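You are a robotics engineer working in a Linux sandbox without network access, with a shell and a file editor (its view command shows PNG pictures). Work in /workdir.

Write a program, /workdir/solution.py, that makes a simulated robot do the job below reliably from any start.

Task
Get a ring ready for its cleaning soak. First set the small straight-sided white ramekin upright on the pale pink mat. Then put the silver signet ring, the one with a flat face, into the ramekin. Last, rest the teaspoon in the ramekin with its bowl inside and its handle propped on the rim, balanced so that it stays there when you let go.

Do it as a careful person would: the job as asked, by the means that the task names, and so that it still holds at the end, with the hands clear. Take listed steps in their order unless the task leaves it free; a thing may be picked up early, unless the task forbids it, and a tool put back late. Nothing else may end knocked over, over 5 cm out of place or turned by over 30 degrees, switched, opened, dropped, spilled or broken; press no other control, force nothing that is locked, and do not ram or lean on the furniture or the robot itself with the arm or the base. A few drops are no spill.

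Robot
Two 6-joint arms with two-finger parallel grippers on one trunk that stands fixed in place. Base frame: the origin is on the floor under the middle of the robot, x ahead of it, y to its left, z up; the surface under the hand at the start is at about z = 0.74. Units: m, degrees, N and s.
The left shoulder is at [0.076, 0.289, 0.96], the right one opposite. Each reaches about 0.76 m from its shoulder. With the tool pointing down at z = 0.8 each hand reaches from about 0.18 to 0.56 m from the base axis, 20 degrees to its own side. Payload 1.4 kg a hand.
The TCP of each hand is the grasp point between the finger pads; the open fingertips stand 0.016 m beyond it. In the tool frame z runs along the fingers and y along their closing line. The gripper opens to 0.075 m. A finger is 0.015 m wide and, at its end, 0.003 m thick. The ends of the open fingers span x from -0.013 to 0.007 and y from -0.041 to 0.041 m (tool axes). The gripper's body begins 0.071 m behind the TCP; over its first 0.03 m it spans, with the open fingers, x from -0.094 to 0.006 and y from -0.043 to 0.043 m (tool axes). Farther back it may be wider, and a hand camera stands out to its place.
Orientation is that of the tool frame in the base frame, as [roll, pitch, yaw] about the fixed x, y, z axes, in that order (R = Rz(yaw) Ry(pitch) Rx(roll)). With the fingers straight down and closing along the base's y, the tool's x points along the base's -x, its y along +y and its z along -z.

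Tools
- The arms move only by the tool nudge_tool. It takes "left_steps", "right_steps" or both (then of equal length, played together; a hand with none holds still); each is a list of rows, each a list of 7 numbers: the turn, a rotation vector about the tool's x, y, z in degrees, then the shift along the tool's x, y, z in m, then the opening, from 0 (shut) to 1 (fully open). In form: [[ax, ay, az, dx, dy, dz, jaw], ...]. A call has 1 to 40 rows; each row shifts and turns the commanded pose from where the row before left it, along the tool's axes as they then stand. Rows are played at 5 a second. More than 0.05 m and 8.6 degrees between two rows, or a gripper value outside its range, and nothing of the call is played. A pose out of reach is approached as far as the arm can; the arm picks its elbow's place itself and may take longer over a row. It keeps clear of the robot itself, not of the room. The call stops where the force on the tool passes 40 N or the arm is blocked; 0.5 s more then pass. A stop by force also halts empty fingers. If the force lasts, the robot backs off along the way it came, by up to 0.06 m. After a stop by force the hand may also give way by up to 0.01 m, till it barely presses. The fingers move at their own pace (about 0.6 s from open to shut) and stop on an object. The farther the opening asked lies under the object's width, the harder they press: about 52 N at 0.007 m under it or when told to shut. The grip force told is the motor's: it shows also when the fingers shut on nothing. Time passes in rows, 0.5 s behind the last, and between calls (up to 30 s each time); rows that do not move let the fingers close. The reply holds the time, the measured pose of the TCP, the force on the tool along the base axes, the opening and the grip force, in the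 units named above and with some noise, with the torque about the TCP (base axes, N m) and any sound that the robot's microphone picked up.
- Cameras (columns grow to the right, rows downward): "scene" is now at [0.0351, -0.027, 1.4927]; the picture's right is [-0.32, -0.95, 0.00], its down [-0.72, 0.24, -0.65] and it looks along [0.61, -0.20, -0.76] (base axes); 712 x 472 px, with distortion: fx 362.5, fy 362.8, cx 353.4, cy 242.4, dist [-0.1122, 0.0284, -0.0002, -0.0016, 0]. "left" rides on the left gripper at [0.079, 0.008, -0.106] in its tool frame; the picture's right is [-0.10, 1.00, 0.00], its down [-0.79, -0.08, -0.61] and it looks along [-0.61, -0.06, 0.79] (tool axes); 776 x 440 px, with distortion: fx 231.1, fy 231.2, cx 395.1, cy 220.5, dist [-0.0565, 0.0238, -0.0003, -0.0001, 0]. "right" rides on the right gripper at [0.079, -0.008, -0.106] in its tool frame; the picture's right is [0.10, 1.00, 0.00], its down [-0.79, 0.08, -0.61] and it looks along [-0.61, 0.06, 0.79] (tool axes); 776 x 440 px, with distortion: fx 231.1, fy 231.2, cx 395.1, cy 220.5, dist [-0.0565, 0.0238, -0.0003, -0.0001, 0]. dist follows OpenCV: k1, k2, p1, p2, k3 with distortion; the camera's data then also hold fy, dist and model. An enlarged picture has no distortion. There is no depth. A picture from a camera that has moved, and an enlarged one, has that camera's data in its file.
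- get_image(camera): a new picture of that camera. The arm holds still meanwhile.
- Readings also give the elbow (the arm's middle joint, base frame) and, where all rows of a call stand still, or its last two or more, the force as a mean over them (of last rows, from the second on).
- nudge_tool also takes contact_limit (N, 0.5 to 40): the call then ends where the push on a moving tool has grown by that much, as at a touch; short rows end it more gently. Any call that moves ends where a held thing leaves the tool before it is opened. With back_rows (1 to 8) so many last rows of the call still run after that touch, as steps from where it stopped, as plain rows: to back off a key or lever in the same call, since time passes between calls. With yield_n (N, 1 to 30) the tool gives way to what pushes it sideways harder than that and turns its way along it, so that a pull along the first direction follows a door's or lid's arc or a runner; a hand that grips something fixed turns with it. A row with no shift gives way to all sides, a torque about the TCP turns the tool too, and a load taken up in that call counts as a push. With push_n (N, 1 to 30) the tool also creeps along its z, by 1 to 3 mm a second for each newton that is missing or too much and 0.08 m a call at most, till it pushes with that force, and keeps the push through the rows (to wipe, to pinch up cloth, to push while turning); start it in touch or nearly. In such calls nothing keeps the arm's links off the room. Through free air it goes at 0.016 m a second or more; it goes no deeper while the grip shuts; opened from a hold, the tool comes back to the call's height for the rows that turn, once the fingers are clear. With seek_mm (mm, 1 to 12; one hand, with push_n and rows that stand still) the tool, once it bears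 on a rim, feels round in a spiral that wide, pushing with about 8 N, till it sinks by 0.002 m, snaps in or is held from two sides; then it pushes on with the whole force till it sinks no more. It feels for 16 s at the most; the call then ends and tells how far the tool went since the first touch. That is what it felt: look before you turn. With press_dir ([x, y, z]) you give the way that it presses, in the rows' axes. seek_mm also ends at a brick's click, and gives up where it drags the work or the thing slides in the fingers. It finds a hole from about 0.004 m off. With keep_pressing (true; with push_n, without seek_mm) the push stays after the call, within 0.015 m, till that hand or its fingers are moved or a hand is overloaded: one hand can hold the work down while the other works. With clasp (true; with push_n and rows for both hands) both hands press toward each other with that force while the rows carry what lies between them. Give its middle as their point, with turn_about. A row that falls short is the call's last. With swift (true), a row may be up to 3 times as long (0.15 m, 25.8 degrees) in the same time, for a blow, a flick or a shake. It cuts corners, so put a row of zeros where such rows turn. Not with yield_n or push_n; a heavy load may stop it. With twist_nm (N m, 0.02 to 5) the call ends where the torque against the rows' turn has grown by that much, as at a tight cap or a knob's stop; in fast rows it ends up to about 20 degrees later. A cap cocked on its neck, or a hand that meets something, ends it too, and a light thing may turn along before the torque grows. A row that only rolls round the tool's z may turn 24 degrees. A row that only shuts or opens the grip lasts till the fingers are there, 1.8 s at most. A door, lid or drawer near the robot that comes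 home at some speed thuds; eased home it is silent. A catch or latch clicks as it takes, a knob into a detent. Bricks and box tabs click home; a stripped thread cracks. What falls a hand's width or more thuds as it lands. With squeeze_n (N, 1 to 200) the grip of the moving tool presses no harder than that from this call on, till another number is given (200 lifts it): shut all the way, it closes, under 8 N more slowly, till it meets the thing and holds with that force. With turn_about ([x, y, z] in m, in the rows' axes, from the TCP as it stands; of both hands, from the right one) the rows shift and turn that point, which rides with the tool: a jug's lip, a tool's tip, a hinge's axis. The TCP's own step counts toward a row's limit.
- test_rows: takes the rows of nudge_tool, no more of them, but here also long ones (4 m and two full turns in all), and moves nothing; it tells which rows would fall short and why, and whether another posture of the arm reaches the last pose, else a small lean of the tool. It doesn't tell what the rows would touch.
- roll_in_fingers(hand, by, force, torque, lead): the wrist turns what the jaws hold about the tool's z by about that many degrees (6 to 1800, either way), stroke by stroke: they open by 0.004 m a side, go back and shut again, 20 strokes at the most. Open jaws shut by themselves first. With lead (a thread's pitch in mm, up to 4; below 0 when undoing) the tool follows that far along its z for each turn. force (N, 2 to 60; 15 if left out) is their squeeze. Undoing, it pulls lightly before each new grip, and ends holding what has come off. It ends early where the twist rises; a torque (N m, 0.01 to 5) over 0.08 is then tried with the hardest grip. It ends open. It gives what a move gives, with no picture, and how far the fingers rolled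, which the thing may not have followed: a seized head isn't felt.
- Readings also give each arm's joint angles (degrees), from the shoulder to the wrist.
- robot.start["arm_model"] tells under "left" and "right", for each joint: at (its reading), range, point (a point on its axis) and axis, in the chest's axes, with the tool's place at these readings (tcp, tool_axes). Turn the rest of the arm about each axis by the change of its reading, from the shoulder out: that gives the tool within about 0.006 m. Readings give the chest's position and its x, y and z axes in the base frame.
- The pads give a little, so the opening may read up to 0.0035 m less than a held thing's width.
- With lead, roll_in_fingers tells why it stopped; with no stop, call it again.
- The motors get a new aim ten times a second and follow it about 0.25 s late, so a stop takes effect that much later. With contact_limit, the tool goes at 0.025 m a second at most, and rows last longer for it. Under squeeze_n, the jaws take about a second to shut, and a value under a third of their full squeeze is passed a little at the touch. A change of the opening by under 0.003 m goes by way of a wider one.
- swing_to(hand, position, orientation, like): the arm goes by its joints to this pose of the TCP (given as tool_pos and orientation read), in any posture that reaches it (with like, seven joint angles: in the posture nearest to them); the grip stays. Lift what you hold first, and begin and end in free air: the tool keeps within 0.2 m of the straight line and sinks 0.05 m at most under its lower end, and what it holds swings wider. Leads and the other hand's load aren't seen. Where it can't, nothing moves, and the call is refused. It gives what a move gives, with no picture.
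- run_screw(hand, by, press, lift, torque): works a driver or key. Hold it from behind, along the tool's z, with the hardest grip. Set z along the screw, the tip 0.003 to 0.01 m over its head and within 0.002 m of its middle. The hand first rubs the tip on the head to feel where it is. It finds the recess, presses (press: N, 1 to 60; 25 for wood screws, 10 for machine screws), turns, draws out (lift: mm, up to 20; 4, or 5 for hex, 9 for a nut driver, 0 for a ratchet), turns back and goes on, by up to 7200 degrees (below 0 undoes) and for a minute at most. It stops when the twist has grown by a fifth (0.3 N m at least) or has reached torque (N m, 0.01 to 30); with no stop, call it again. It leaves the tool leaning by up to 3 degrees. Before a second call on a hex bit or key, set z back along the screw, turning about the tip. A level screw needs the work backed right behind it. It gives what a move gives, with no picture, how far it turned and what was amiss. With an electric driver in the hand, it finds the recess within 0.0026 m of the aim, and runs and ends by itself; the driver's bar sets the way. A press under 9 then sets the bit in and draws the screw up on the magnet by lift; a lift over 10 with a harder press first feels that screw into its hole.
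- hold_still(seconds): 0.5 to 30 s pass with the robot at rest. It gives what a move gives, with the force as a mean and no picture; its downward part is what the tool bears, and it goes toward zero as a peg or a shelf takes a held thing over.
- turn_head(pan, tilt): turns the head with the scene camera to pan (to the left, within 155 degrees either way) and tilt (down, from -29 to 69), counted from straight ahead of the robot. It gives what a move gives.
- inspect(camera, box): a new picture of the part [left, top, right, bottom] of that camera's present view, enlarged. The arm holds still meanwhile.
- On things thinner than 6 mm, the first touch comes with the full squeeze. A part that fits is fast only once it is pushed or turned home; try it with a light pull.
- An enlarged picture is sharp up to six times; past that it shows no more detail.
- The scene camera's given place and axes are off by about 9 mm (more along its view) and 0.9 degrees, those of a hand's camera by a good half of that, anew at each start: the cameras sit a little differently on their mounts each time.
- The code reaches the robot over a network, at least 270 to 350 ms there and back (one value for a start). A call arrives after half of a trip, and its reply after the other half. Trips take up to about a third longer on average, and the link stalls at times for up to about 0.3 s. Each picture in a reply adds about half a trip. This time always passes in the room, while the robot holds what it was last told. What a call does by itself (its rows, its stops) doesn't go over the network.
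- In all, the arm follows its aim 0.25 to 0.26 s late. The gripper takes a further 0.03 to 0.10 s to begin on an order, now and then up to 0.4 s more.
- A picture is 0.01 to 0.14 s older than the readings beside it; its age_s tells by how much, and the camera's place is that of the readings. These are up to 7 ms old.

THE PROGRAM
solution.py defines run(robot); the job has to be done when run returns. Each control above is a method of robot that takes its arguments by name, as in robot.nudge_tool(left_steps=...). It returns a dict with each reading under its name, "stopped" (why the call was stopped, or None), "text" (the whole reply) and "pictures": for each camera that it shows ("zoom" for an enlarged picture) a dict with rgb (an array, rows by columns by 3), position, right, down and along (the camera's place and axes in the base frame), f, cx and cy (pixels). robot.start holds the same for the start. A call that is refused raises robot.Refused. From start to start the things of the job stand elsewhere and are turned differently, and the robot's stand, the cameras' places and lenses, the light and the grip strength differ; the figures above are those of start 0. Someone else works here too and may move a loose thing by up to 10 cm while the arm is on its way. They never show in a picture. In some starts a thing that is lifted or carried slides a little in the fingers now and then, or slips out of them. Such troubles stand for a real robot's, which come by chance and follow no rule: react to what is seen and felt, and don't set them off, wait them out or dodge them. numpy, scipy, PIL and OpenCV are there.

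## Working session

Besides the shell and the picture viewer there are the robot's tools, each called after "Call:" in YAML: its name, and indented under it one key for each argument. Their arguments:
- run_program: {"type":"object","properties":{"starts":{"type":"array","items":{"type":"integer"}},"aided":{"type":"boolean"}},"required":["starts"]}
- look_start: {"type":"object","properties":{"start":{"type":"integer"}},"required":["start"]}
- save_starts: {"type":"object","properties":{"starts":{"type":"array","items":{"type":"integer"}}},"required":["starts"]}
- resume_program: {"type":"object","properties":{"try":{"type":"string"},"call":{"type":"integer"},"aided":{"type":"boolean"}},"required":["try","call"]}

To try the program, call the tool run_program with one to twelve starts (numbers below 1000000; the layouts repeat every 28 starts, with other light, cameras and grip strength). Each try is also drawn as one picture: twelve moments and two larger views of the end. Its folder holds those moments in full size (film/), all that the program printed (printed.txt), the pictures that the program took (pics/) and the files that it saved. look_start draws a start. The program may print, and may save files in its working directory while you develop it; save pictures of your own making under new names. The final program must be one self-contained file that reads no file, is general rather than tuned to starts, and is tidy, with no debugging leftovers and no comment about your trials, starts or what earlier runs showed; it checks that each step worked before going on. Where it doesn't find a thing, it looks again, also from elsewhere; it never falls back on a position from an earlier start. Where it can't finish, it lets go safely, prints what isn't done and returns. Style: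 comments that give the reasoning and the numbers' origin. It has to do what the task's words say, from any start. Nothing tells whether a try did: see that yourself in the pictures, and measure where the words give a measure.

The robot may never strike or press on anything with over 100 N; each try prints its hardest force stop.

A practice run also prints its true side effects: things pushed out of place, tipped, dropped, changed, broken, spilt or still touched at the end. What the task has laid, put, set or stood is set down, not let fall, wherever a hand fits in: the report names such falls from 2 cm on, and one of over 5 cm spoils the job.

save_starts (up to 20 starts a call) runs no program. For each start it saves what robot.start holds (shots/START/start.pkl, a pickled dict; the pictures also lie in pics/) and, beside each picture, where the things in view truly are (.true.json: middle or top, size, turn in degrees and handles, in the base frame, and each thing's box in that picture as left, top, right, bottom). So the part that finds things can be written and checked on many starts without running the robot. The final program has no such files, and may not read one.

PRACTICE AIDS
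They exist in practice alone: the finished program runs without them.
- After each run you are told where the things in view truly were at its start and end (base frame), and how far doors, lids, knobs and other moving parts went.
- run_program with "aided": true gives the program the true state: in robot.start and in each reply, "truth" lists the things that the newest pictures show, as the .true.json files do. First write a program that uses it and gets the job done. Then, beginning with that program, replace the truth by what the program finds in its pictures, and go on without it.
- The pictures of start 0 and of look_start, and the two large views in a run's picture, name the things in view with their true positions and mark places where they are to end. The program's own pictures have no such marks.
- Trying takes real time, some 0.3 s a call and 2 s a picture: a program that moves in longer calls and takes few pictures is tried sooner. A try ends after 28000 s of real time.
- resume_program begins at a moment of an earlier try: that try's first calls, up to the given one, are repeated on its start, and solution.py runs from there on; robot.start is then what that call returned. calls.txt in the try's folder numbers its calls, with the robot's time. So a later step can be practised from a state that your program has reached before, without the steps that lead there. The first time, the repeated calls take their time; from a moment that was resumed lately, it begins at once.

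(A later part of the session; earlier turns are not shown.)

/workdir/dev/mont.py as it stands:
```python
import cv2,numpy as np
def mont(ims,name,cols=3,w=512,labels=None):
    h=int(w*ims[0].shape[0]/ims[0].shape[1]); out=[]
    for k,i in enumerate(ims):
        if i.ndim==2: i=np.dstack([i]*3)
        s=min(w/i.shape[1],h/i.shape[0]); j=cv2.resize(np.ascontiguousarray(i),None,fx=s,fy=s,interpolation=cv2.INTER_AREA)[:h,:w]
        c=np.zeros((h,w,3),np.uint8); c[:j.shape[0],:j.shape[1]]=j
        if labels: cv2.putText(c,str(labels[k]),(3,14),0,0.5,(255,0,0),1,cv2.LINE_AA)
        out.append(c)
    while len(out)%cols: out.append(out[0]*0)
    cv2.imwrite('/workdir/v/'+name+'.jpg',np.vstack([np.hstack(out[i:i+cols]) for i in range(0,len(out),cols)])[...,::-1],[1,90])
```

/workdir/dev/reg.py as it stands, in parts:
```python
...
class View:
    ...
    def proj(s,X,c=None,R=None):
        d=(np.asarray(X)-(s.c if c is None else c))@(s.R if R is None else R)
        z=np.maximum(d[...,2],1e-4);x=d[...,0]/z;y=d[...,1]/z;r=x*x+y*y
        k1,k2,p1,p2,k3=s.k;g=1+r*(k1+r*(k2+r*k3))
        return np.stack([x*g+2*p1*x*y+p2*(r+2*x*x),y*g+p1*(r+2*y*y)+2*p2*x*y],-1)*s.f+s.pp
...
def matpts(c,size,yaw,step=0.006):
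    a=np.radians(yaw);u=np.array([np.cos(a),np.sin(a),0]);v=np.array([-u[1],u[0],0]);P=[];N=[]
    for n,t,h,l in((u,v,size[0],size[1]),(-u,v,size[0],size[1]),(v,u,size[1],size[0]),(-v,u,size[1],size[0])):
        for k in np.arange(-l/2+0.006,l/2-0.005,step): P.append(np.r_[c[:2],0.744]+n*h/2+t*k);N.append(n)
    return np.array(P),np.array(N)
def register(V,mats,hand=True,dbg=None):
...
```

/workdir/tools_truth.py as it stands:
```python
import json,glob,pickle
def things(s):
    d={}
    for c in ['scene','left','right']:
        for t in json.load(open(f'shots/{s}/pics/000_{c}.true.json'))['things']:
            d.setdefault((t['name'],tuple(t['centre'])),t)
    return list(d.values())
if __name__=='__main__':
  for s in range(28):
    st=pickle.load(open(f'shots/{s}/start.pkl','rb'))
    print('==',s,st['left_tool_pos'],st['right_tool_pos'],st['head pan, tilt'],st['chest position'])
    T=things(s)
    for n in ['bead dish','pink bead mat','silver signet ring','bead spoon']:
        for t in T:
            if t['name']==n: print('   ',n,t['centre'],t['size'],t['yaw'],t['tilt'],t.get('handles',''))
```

View /workdir/v/m.jpg

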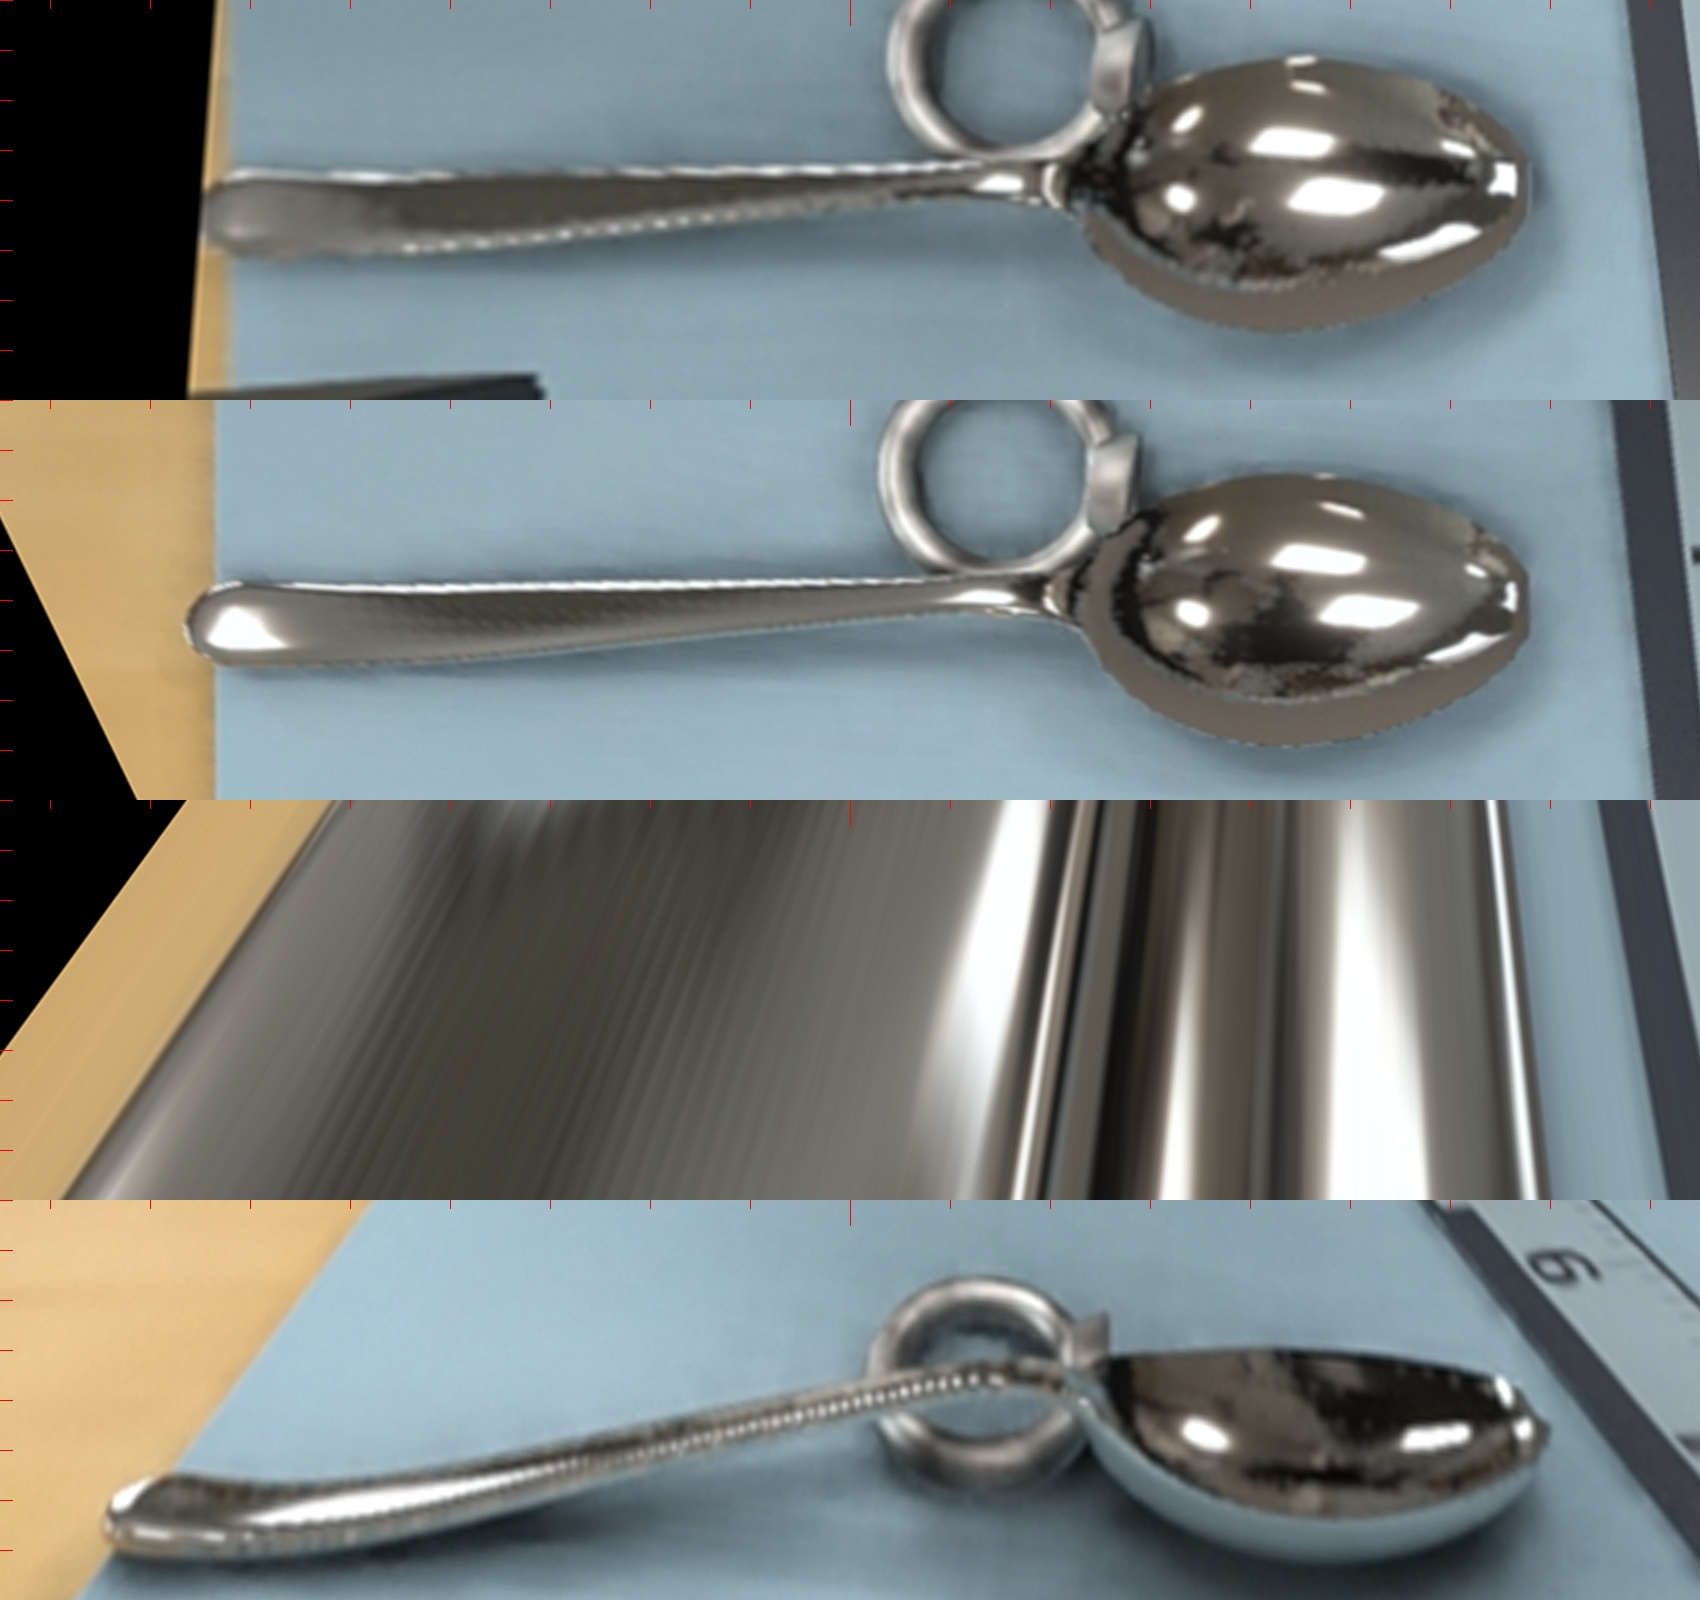

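```bash
cd /workdir; cat runs/006_start3/solution.py | tail -32; cut -c1-220 runs/006_start3/out.txt | tail -22; python3 -c "
import sys,pickle; sys.path.insert(0,'dev')
from mont import mont
P=pickle.load(open('runs/006_start3/P.pkl','rb'))
ks=list(P); print(ks)
ks=ks[-15:]
mont([P[k]['rgb'] for k in ks],'m',3,560,ks)
"
```

```text
    R.go([g[0],g[1],0.772],step=0.01); st('down',R); pic('ram1','right')
    grip(R,0,squeeze_n=30); st('grip',R); pic('ram2','right')
    R.go([g[0],g[1],0.81],step=0.01); st('lift',R); pic('ram3','right')
    Rr=att(25,8); d=np.array([0.40,-0.19,0])+Rr[:,1]*-0.034
    R.go([d[0],d[1],0.80],Rr,0.015); st('carry',R); pic('ram4','right')
    for z in (0.785,0.778,0.772,0.767,0.762): R.go([d[0],d[1],z],step=0.005); st('lower',R)
    grip(R,0.4); st('open',R); R.go([d[0],d[1],0.85],step=0.02); pic('ram5','right')
    # ring
    c=np.array(T['silver signet ring']['centre']); Rr=att(50,15)
    g=c-Rr[:,2]*0.016+Rr[:,0]*0.003; 
    R.go([g[0],g[1],0.80],Rr,0.03,jaw=0.6); st('over',R); pic('ring0','right')
    for z in (0.775,0.765,0.760,0.755,0.75): R.go([g[0],g[1],z],step=0.005); st('lower',R)
    pic('ring1','right',[290,130,490,260])
    grip(R,0,squeeze_n=20); st('grip',R); pic('ring2','right',[290,130,490,260])
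    R.go([g[0],g[1],0.82],step=0.01); st('lift',R); pic('ring3','right',[290,130,490,260])
    Rr=att(20,15); g=np.array([0.40,-0.19,0])-Rr[:,2]*0.016
    R.go([g[0],g[1],0.82],Rr,0.02); st('carry',R); pic('ring4','right')
    for z in (0.79,0.775,0.765,0.760,0.755): R.go([g[0],g[1],z],step=0.005); st('lower',R)
    pic('ring5','right')
    grip(R,0.5); st('open',R); R.go([g[0],g[1],0.85],step=0.01); pic('ring6','right')
    # spoon
    c=np.array(T['bead spoon']['centre']); Rr=att(-15,22)
    g=c-Rr[:,2]*0.016
    L.go([g[0],g[1],0.82],Rr,0.03,jaw=0.45); st('over',L); pic('sp0','left')
    for z in (0.78,0.765,0.757,0.75,0.745): L.go([g[0],g[1],z],step=0.005); st('lower',L)
    pic('sp1','left'); grip(L,0,squeeze_n=30); st('grip',L); pic('sp2','left')
    L.go([g[0],g[1],0.80],step=0.01); st('lift',L); pic('sp3','left')
    L.go([0.40,0.12,0.83],att(0,22),0.02); st('carry',L)
    R.go([0.38,-0.08,0.87],att(80,30),0.03,jaw=1); pic('sp4','right'); pic('sp5','right',[250,80,530,260])
    L.go([0.40,0.12,0.755],step=0.005); st('down',L); grip(L,0.4); L.go([0.40,0.12,0.85]); L.go([0.25,0.3,0.95],DOWN,0.03,jaw=1)
    R.go([0.40,0.04,0.815],att(80,35),0.03,jaw=1); pic('sp6','right'); pic('sp7','right',[250,80,530,260])
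    pickle.dump(P,open('P.pkl','wb'))
lower None p [0.3098 0.1338 0.7853] lag [-70.7  20.2  25.3] [-1.6  2.2  6.1] F [-0.9 -0.9  1.4] w 0.0449 0.0 []
lower None p [0.3096 0.1337 0.78  ] lag [-70.9  20.1  25. ] [-1.6  2.2  6.1] F [3.1 3.9 1.3] w 0.0449 0.0 []
lower None p [0.3087 0.133  0.7754] lag [-71.8  19.4  25.4] [-1.8  2.3  6.1] F [-1.1 -1.8  1.9] w 0.0449 0.0 []
grip None p [0.3085 0.1322 0.772 ] lag [-72.   18.6  22. ] [-1.7  2.2  6.1] F [0.1 0.2 0.9] w 0.0008 0.1 []
lift None p [0.31   0.1308 0.8222] lag [-70.5  17.2   2.2] [-2.9  3.1  6. ] F [-2.7 -5.2 -2.8] w 0.0008 0.0 []
carry None p [ 0.3594 -0.1655  0.8394] lag [-36.7  25.9  19.4] [-2.6  2.9  5.9] F [ 5.1  4.3 -1. ] w 0.0008 0.1 []
lower None p [ 0.3586 -0.1684  0.8165] lag [-37.5  23.   26.5] [-2.3  1.9  6. ] F [-1.7 -0.1  1.1] w 0.0008 0.2 []
lower None p [ 0.3574 -0.1694  0.799 ] lag [-38.7  22.   24. ] [-2.4  2.   6. ] F [-0.6  0.6  2.2] w 0.0008 0.0 []
lower None p [ 0.3567 -0.1695  0.7904] lag [-39.4  21.9  25.4] [-2.4  2.   6. ] F [-0.4 -0.2  2.3] w 0.0008 0.0 []
lower None p [ 0.3569 -0.1695  0.7853] lag [-39.2  21.9  25.3] [-2.3  1.9  6. ] F [2.  2.4 2. ] w 0.0008 0.1 []
lower None p [ 0.3564 -0.1696  0.7807] lag [-39.7  21.8  25.7] [-2.3  1.9  6. ] F [-0.3  0.9  1.8] w 0.0008 0.2 []
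open None p [ 0.355  -0.17    0.7794] lag [-41.1  21.4  24.4] [-2.3  2.1  6. ] F [0.3 1.1 1.7] w 0.038 0.0 []
over None p [0.5873 0.1043 0.8259] lag [ 2.1 -3.3  5.9] [-0.6 -0.3  0. ] F [ 4.1 -2.   0. ] w 0.0337 0.0 []
lower None p [0.5882 0.1045 0.7892] lag [ 3.  -3.1  9.2] [-0.6 -0.7 -0.2] F [-2.3  0.5  2. ] w 0.0337 0.1 []
lower None p [0.5865 0.1049 0.7735] lag [ 1.3 -2.7  8.5] [-0.4 -0.5 -0.1] F [-1.7  0.8  1.9] w 0.0337 0.0 []
lower None p [0.588  0.1053 0.7662] lag [ 2.8 -2.3  9.2] [-0.6 -0.7 -0.2] F [ 7.5 -2.3  1.5] w 0.0337 0.0 []
lower None p [0.5879 0.104  0.7598] lag [ 2.7 -3.6  9.8] [-0.5 -0.7 -0.2] F [-3.1  0.7  2. ] w 0.0337 0.0 []
lower None p [0.5883 0.1039 0.7584] lag [ 3.1 -3.7 13.4] [-0.6 -0.8 -0.3] F [ 2.1 -1.5  3.8] w 0.0337 0.0 []
grip None p [0.5895 0.1026 0.7583] lag [ 4.3 -5.  13.3] [-0.8 -1.1 -0.3] F [-3.4  1.9  2.8] w 0.0 42.9 []
lift None p [0.5815 0.1069 0.7876] lag [ -3.7  -0.7 -12.4] [ 0.1  1.3 -0.3] F [ 2.7 -0.8 -2.4] w 0.0 43.0 []
carry None p [0.4004 0.1217 0.8267] lag [ 0.4  1.7 -3.3] [ 0.3  0.6 -0.8] F [ 5.2 -2.7 -1.1] w 0.0 43.1 []
down None p [0.4018 0.1175 0.7607] lag [ 1.8 -2.5  5.7] [-0.5 -0.4 -0.5] F [-0.1 -0.1  1.8] w 0.0 43.3 []
['side', 'sidez', 'tipsL', 'tipsLc', 'front', 'ram0', 'ram1', 'ram2', 'ram3', 'ram4', 'ram5', 'ring0', 'ring1', 'ring2', 'ring3', 'ring4', 'ring5', 'ring6', 'sp0', 'sp1', 'sp2', 'sp3', 'sp4', 'sp5', 'sp6', 'sp7']
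```

View /workdir/v/m.jpg

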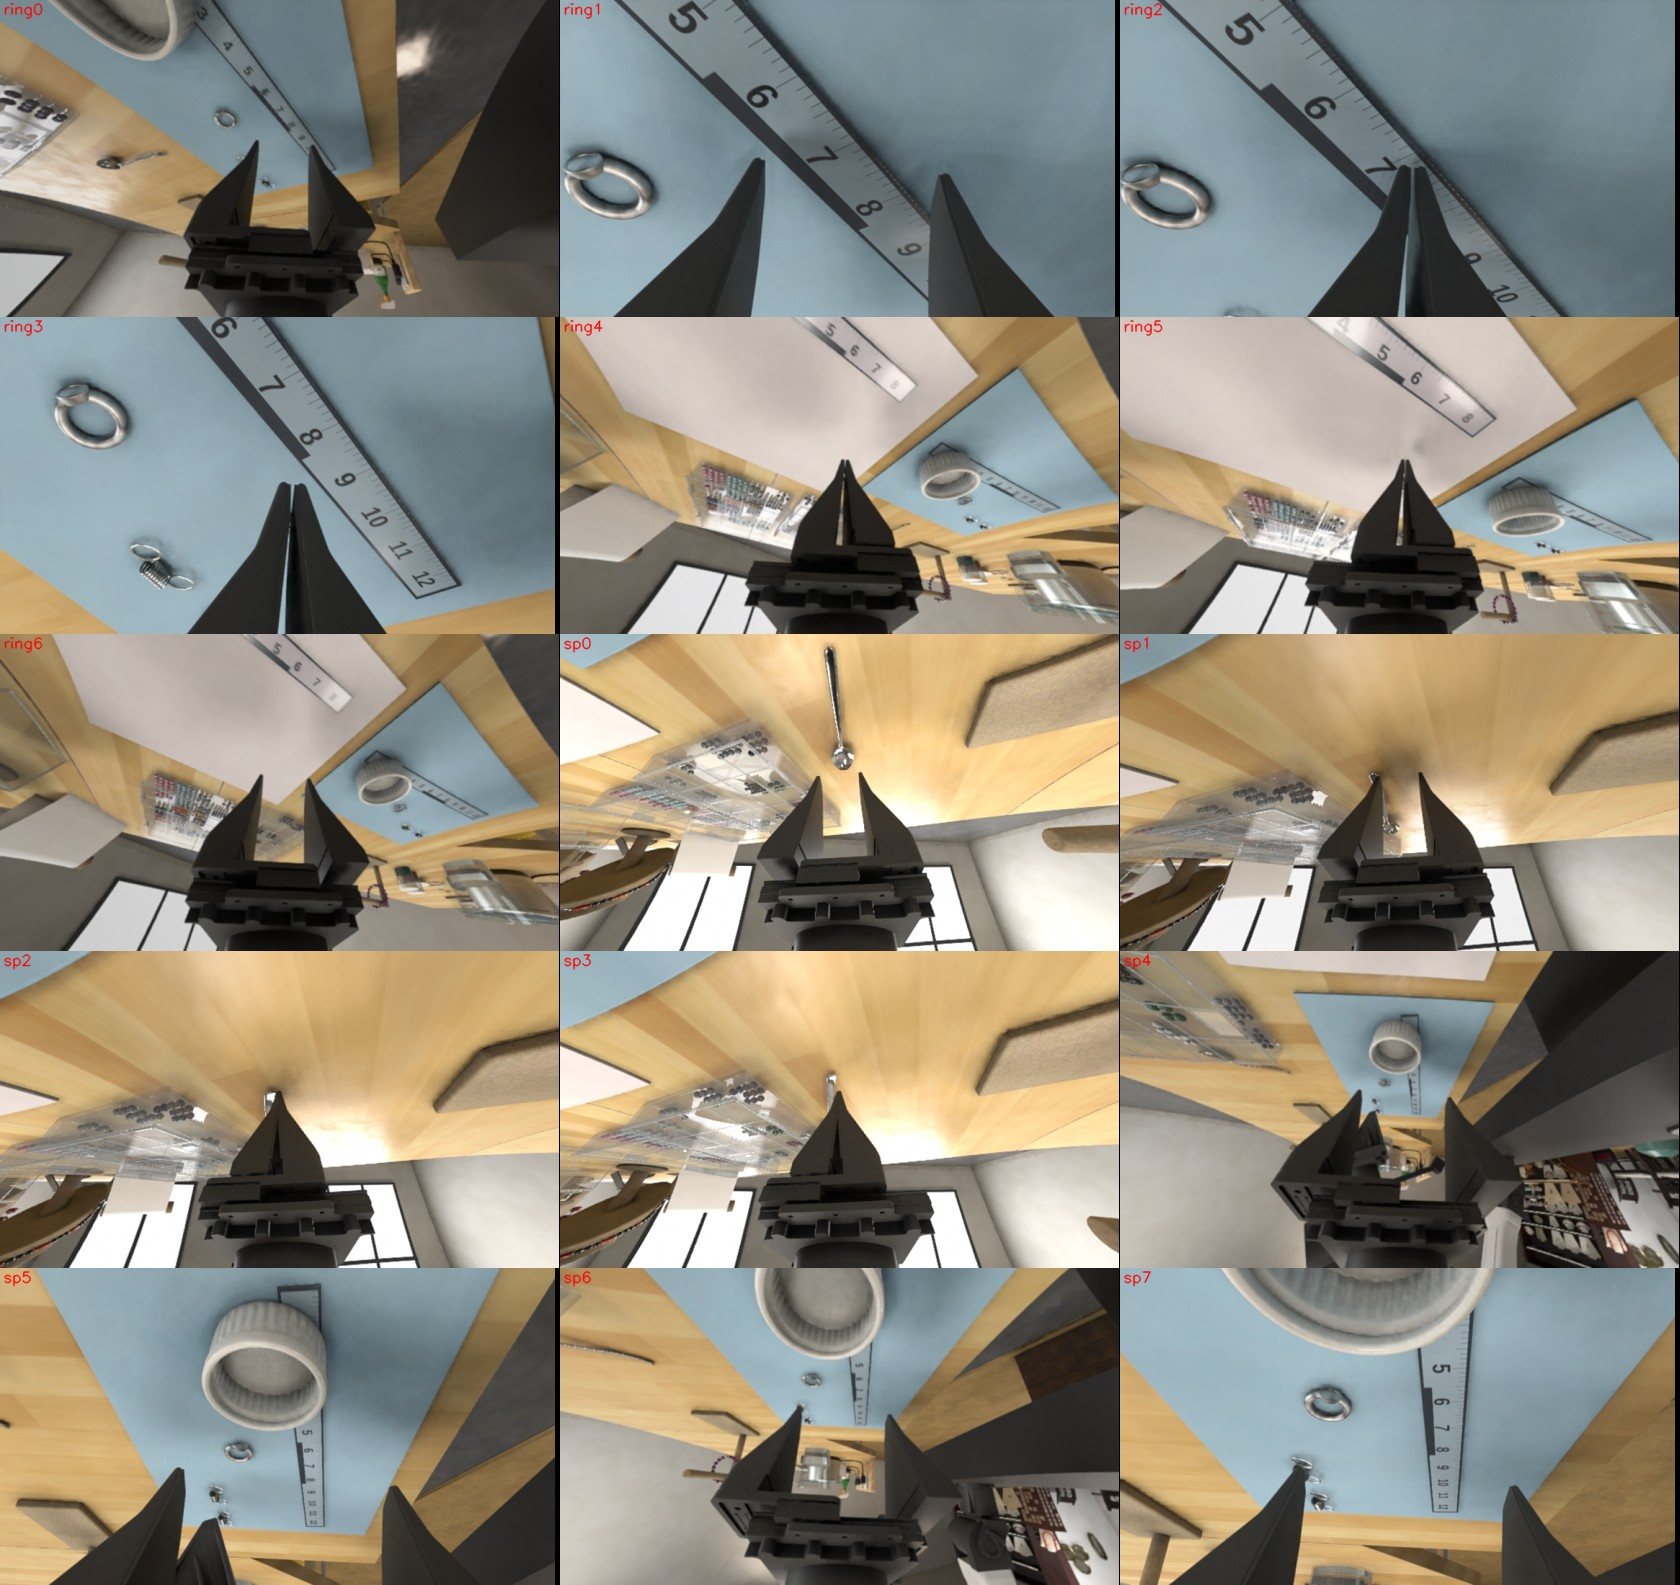

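```bash
cd /workdir; head -22 runs/006_start3/out.txt | cut -c1-200; python3 -c "
import sys,pickle; sys.path.insert(0,'dev')
from mont import mont
P=pickle.load(open('runs/006_start3/P.pkl','rb'))
ks=['side','sidez','ram0','ram1','ram2','ram3']
mont([P[k]['rgb'] for k in ks],'m',2,776,ks)
"
```

```text
shut None p [0.359  0.0988 0.8517] lag [-1.  -1.2  1.7] [-0.1  0.3  0. ] F [-3.2  1.9  0.1] w 0.0002 35.7 []
0.3 None p [0.3609 0.1016 0.8472] lag [ 0.9  1.6 -2.8] [0.4 0.6 0.7] F [ 2.7 -1.5  1.1] w 0.0219 0.0 []
over None p [0.3694 0.0308 0.833 ] lag [ 0.4 -1.3  3. ] [ 0.7 -0.2  0.1] F [-6.8 -7.3 -0.6] w 0.0343 0.1 []
down None p [0.3715 0.0337 0.7789] lag [2.5 1.6 6.9] [ 1.  -0.4  0.1] F [ 0.8 -0.6  1.9] w 0.0343 0.1 []
grip None p [0.3691 0.0323 0.7774] lag [0.1 0.2 5.4] [0.7 0.4 0. ] F [0.4 0.1 3.1] w 0.0067 44.1 []
lift None p [0.3648 0.0252 0.7975] lag [ -4.2  -6.9 -12.5] [-0.9  1.4 -0.1] F [-0.1 -1.1 -4.1] w 0.0062 42.4 []
carry stopped in row 9 (right hand): the held thing left the tool; the commanded pose is now the measured one p [ 0.3854 -0.0717  0.8004] lag [-29.  149.1   0.4] [-0.5  0.8 15. ] F [-3.5 -3.2 -0.9] w 
lower None p [ 0.3884 -0.0682  0.791 ] lag [-26.  152.6   6. ] [ 0.   0.  15.1] F [-2.2 -1.4  2.1] w 0.0 13.8 []
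lower None p [ 0.3876 -0.0686  0.7834] lag [-26.8 152.2   5.4] [-0.1  0.1 15.1] F [1.  0.5 1.2] w 0.0 13.5 []
lower None p [ 0.3882 -0.0684  0.7774] lag [-26.2 152.4   5.4] [-0.1  0.2 15.1] F [1.4 0.5 1.1] w 0.0 14.1 []
lower None p [ 0.3875 -0.0685  0.7719] lag [-26.9 152.3   4.9] [-0.1  0.2 15.1] F [-0.2 -0.6  1.5] w 0.0 13.9 []
lower None p [ 0.3873 -0.0691  0.7668] lag [-27.1 151.7   4.8] [-0.3  0.4 15. ] F [-3.3 -2.5  3.3] w 0.0 13.6 []
open None p [ 0.3865 -0.0695  0.7647] lag [-27.9 151.3   2.7] [-0.3  0.4 15. ] F [-1.2 -1.   0.8] w 0.0302 0.2 []
over None p [0.3101 0.133  0.8233] lag [-70.4  19.4  23.3] [-1.8  2.4  6.1] F [-0.4 -3.1  0.7] w 0.0449 0.1 []
lower None p [0.3103 0.1347 0.8003] lag [-70.2  21.1  25.3] [-1.5  2.2  6.1] F [ 0.6 -1.   2.1] w 0.0449 0.1 []
lower None p [0.3094 0.1339 0.7885] lag [-71.1  20.3  23.5] [-1.7  2.2  6.1] F [-0.2  0.3  2.2] w 0.0449 0.0 []
lower None p [0.3098 0.1338 0.7853] lag [-70.7  20.2  25.3] [-1.6  2.2  6.1] F [-0.9 -0.9  1.4] w 0.0449 0.0 []
lower None p [0.3096 0.1337 0.78  ] lag [-70.9  20.1  25. ] [-1.6  2.2  6.1] F [3.1 3.9 1.3] w 0.0449 0.0 []
lower None p [0.3087 0.133  0.7754] lag [-71.8  19.4  25.4] [-1.8  2.3  6.1] F [-1.1 -1.8  1.9] w 0.0449 0.0 []
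grip None p [0.3085 0.1322 0.772 ] lag [-72.   18.6  22. ] [-1.7  2.2  6.1] F [0.1 0.2 0.9] w 0.0008 0.1 []
lift None p [0.31   0.1308 0.8222] lag [-70.5  17.2   2.2] [-2.9  3.1  6. ] F [-2.7 -5.2 -2.8] w 0.0008 0.0 []
carry None p [ 0.3594 -0.1655  0.8394] lag [-36.7  25.9  19.4] [-2.6  2.9  5.9] F [ 5.1  4.3 -1. ] w 0.0008 0.1 []
```

View /workdir/v/m.jpg

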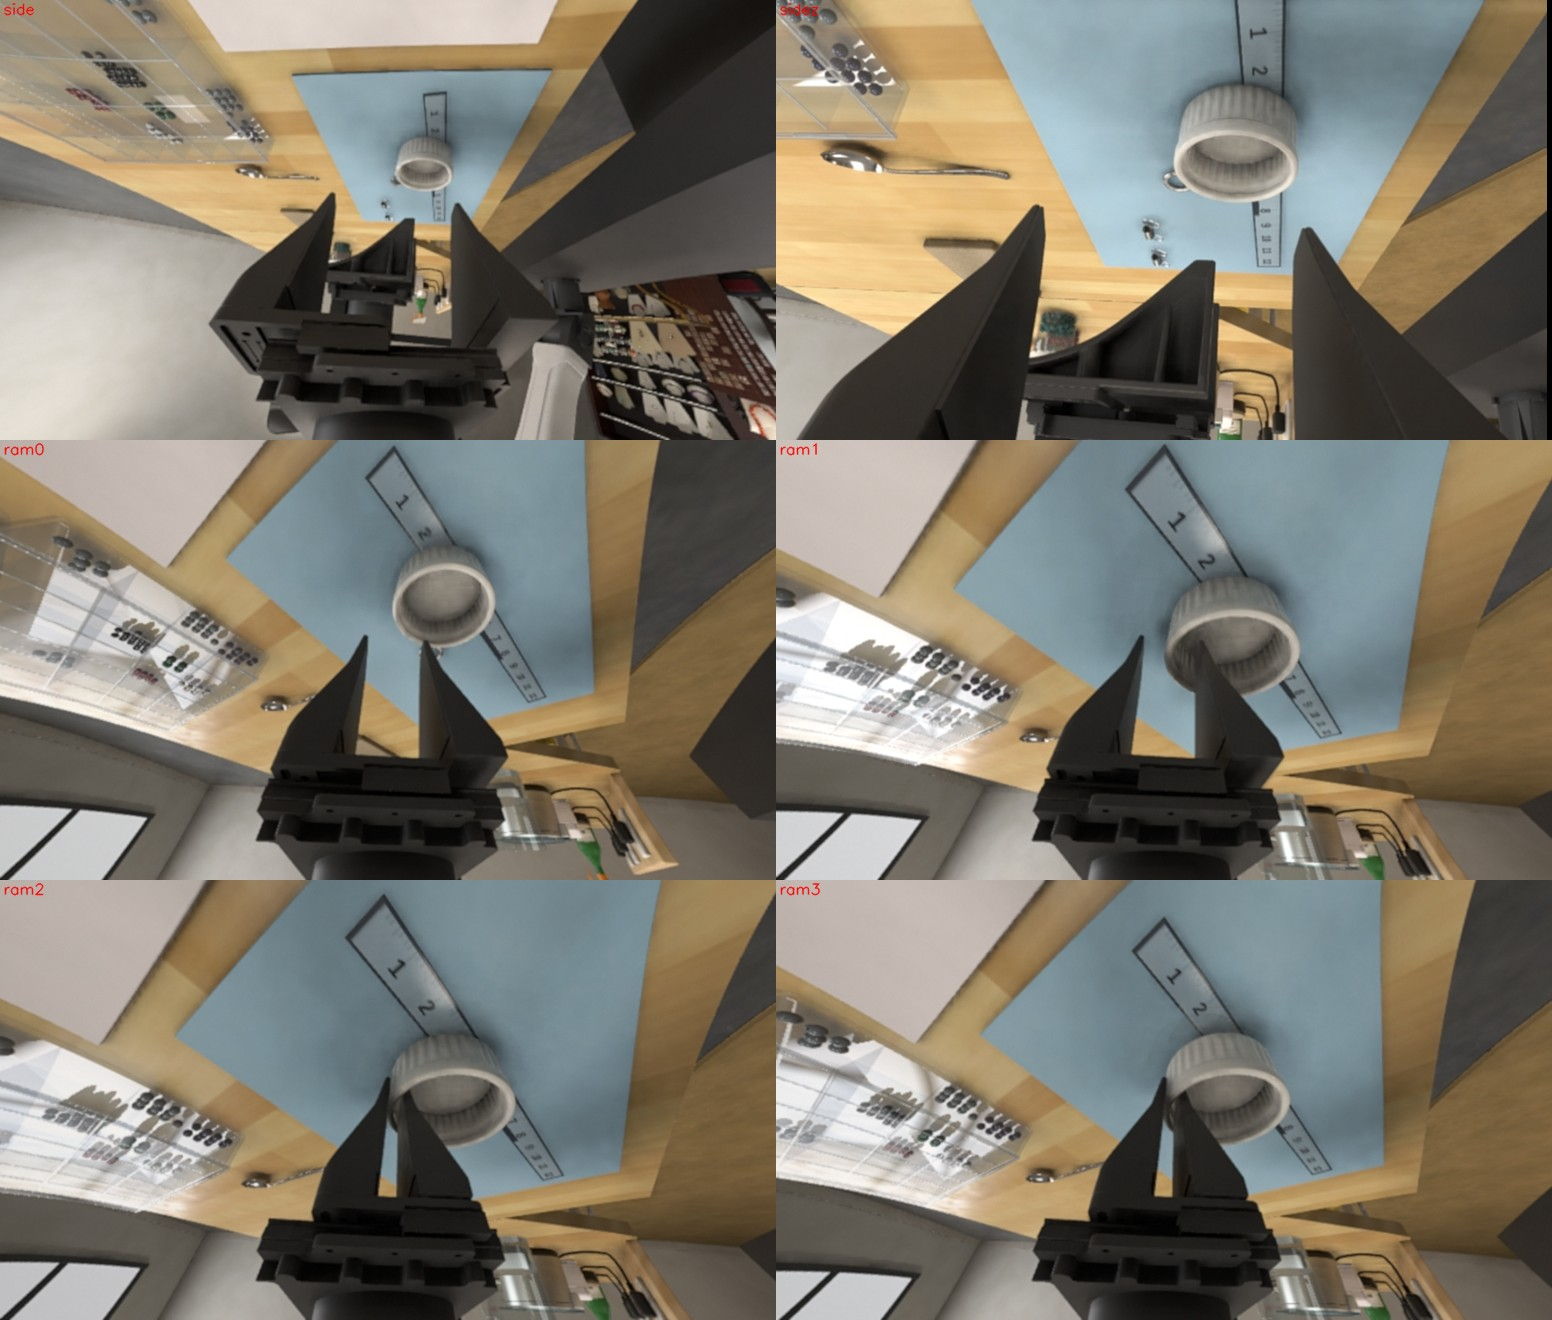

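```bash
cd /workdir; cat > /tmp/t.py <<'E'
import sys,pickle; sys.path.insert(0,'/workdir'); sys.path.insert(0,'/workdir/dev')
from tools_truth import things
from reg import *
P=pickle.load(open('runs/006_start3/P.pkl','rb'))
for k in ('tipsL','ring1','sp5','sidez'): print(k,P[k]['rgb'].shape,{a:b for a,b in P[k].items() if a!='rgb'})
st=pickle.load(open('shots/3/start.pkl','rb'))
print(st['arm_model']['left']['range'],st['arm_model']['left']['point'])
D=pickle.load(open('runs/005_start3/D.pkl','rb')); print(type(D),len(D)); 
print([ (k,type(v)) for k,v in (D.items() if isinstance(D,dict) else enumerate(D))][:8])
E
python3 /tmp/t.py; cat runs/005_start3/solution.py
```

```text
tipsL (443, 776, 3) {'position': array([0.279 , 0.1071, 0.9584]), 'right': array([ 0.1008,  0.9949, -0.005 ]), 'down': array([ 0.7886, -0.0768,  0.6101]), 'along': array([ 0.6066, -0.0654, -0.7923]), 'f': 884.1, 'cx': 407.9, 'cy': 281.4, 'age_s': 0.033, 'tool': (array([0.3583, 0.0989, 0.8525]), array([[-0.9999802 ,  0.00347235, -0.00524808],
       [ 0.0034906 ,  0.99998788, -0.00347235],
       [ 0.00523596, -0.0034906 , -0.9999802 ]]), array([ 0.3594, -0.0796,  0.9005]), array([[-0.15562153, -0.98433256,  0.08289363],
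       [-0.85632995,  0.176263  ,  0.48541773],
       [-0.49242356,  0.00455715, -0.87034377]]))}
ring1 (443, 776, 3) {'position': array([0.2604, 0.0444, 0.8627]), 'right': array([-0.8794,  0.4761, -0.0075]), 'down': array([0.3009, 0.5679, 0.7662]), 'along': array([ 0.3691,  0.6715, -0.6426]), 'f': 775.0, 'cx': 405.6, 'cy': 308.4, 'age_s': 0.017, 'tool': (array([0.2519, 0.3003, 0.9507]), array([[-9.99945169e-01,  1.04717682e-02,  1.82767019e-05],
       [ 1.04717841e-02,  9.99943646e-01,  1.74523267e-03],
       [ 0.00000000e+00,  1.74532837e-03, -9.99998477e-01]]), array([0.3087, 0.133 , 0.7754]), array([[-0.54797746, -0.82963381,  0.10690385],
       [-0.80935933,  0.55814111,  0.18280037],
       [-0.2113248 ,  0.01364686, -0.97732062]]))}
sp5 (443, 776, 3) {'position': array([ 0.3339, -0.1807,  0.9477]), 'right': array([-0.9999, -0.0083, -0.0115]), 'down': array([-0.0139,  0.418 ,  0.9084]), 'along': array([-0.0027,  0.9084, -0.418 ]), 'f': 552.7, 'cx': 400.6, 'cy': 346.0, 'age_s': 0.033, 'tool': (array([0.4004, 0.1217, 0.8267]), array([[-9.30940954e-01,  1.37968560e-02,  3.64909012e-01],
       [ 1.46243891e-02,  9.99892935e-01, -4.95838985e-04],
       [-3.64876784e-01,  4.87497458e-03, -9.31043053e-01]]), array([ 0.3339, -0.0602,  0.8903]), array([[-0.08501622, -0.9963704 ,  0.00427396],
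       [-0.88292721,  0.07732305,  0.463099  ],
       [-0.46174861,  0.03559733, -0.88629625]]))}
sidez (443, 776, 3) {'position': array([ 0.3457, -0.2016,  0.954 ]), 'right': array([-0.9948,  0.0919, -0.0448]), 'down': array([-0.0055,  0.3895,  0.9211]), 'along': array([ 0.102 ,  0.9164, -0.387 ]), 'f': 500.1, 'cx': 399.3, 'cy': 266.9, 'age_s': 0.034, 'tool': (array([0.3583, 0.0989, 0.8525]), array([[-0.9999802 ,  0.00347235, -0.00524808],
       [ 0.0034906 ,  0.99998788, -0.00347235],
       [ 0.00523596, -0.0034906 , -0.9999802 ]]), array([ 0.3594, -0.0796,  0.9005]), array([[-0.15562153, -0.98433256,  0.08289363],
       [-0.85632995,  0.176263  ,  0.48541773],
       [-0.49242356,  0.00455715, -0.87034377]]))}
[[-148.0, 173.0], [-88.0, 118.0], [0.0, 0.0], [2.0, 175.0], [-88.0, 88.0], [2.0, 178.0], [-118.0, 118.0]] [[0.06, 0.3, -0.0409], [0.0777, 0.2906, 0.0], [0.0777, 0.2906, 0.0], [0.1178, 0.2694, 0.2601], [0.3406, 0.1515, 0.2509], [0.3756, 0.133, 0.177], [0.3406, 0.1511, 0.1416]]
<class 'dict'> 3
[('scene', <class 'list'>), ('hand', <class 'list'>), ('start', <class 'dict'>)]
import sys; sys.path.insert(0,'/workdir/dev')
from base import *
def run(robot):
    T={t['name']:t for t in robot.start['truth']}
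    L,R=Arm(robot,'left'),Arm(robot,'right')
    L.swing([0.17,0.36,0.98],att(25,0))
    R.swing([0.15,-0.25,0.96],att(28,0))
    robot.turn_head(pan=0,tilt=62)
    p=robot.get_image(camera='scene')['pictures']['scene']
    D={'scene':[p],'hand':[],'start':robot.start}
    for X in ([0.55,0.17],[0.33,0.17],[0.55,-0.17],[0.33,-0.17]):
        u,v=proj(p,X+[0.74]); h=p['f']*0.17
        D['scene'].append(robot.inspect(camera='scene',box=[int(u-h*1.5),int(v-h),int(u+h*1.5),int(v+h)])['pictures']['zoom'])
    for A,poses in ((R,[([0.33,-0.12,0.95],30,0,0),([0.40,-0.15,0.88],20,0,0),([0.40,-0.15,0.82],20,0,0),([0.40,-0.15,0.82],20,25,0),([0.40,-0.15,0.82],20,0,60),([0.40,-0.15,0.82],20,0,-60),([0.40,-0.15,0.82],20,0,0),
                        ([0.38,0.0,0.84],40,0,0),([0.38,0.0,0.82],40,15,0),([0.40,0.12,0.84],50,20,0),([0.40,0.12,0.81],50,20,0),([0.36,0.05,0.92],50,10,0),([0.33,-0.12,0.95],30,0,0)]),
                    (L,[([0.33,0.15,0.95],-30,0,0),([0.42,0.15,0.88],-20,0,0),([0.42,0.15,0.82],-20,0,0),([0.42,0.15,0.82],-20,0,60),([0.42,0.15,0.82],-20,0,-60),([0.42,0.15,0.82],-20,0,0),
                        ([0.55,0.13,0.86],-20,20,0),([0.58,0.13,0.82],-20,20,0),([0.58,0.13,0.82],-20,15,70),([0.58,0.13,0.82],-20,15,-70),([0.62,0.13,0.80],-20,30,0),([0.42,-0.05,0.84],-45,15,0),([0.33,0.15,0.95],-30,0,0)])):
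        for pos,az,tilt,roll in poses:
            A.go(pos,att(az,tilt,roll),step=0.03)
            r=robot.get_image(camera=A.side)
            D['hand'].append((A.side,A.p,A.R,A.q,r['pictures'][A.side]))
            print(A.side,pos,A.p,A.q)
        if A is R: R.swing([0.15,-0.25,0.96],att(28,0))
    pickle.dump(D,open('D.pkl','wb'))
```

```bash
cd /workdir; cat > /tmp/t.py <<'E'
import sys,pickle; sys.path.insert(0,'/workdir'); sys.path.insert(0,'/workdir/dev')
from tools_truth import things
from reg import *
from mont import mont
# ramekin profile from registered hand views; finger silhouette in tool frame
ims=[]
for s in (3,31):
  D=pickle.load(open(f'runs/005_start{s}/D.pkl','rb'))
  T={t['name']:t for t in things(3)}
  mats=[(*matpts(np.array(T[n]['centre']),T[n]['size'],T[n]['yaw']),l) for n,l in(('pink bead mat',0.03),('blue bead mat',-0.33))]
  for i in (7,8,11):
    side,p,Rt,q,pic=D['hand'][i]; V=View(pic); (c,R),n,r=register(V,mats)
    d=np.array(T['bead dish']['centre']); a=np.radians(np.arange(0,360,10))
    uv=V.proj(d,c,R).astype(int); k=6; x0,y0=uv[0]-70,max(uv[1]-60,0)
    im=cv2.resize(V.rgb[y0:y0+120,x0:x0+140],None,fx=k,fy=k,interpolation=cv2.INTER_CUBIC)
    for rad,z,col in ((0.0365,0.778,(255,0,0)),(0.0305,0.778,(0,200,0)),(0.033,0.746,(0,0,255)),(0.027,0.749,(255,0,255))):
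        for w in V.proj(np.c_[d[0]+rad*np.cos(a),d[1]+rad*np.sin(a),0*a+z],c,R): cv2.circle(im,(int((w[0]-x0+.5)*k),int((w[1]-y0+.5)*k)),3,col,-1)
    ims.append(im)
print(T['bead dish'])
mont(ims,'m',3,600)
E
python3 /tmp/t.py
```

```text
{'name': 'bead dish', 'centre': [0.343, 0.054, 0.763], 'size': [0.075, 0.073, 0.035], 'yaw': -61.0, 'tilt': 2, 'foot_top_z': [0.743, 0.782], 'box': [283, 264, 316, 298]}
```

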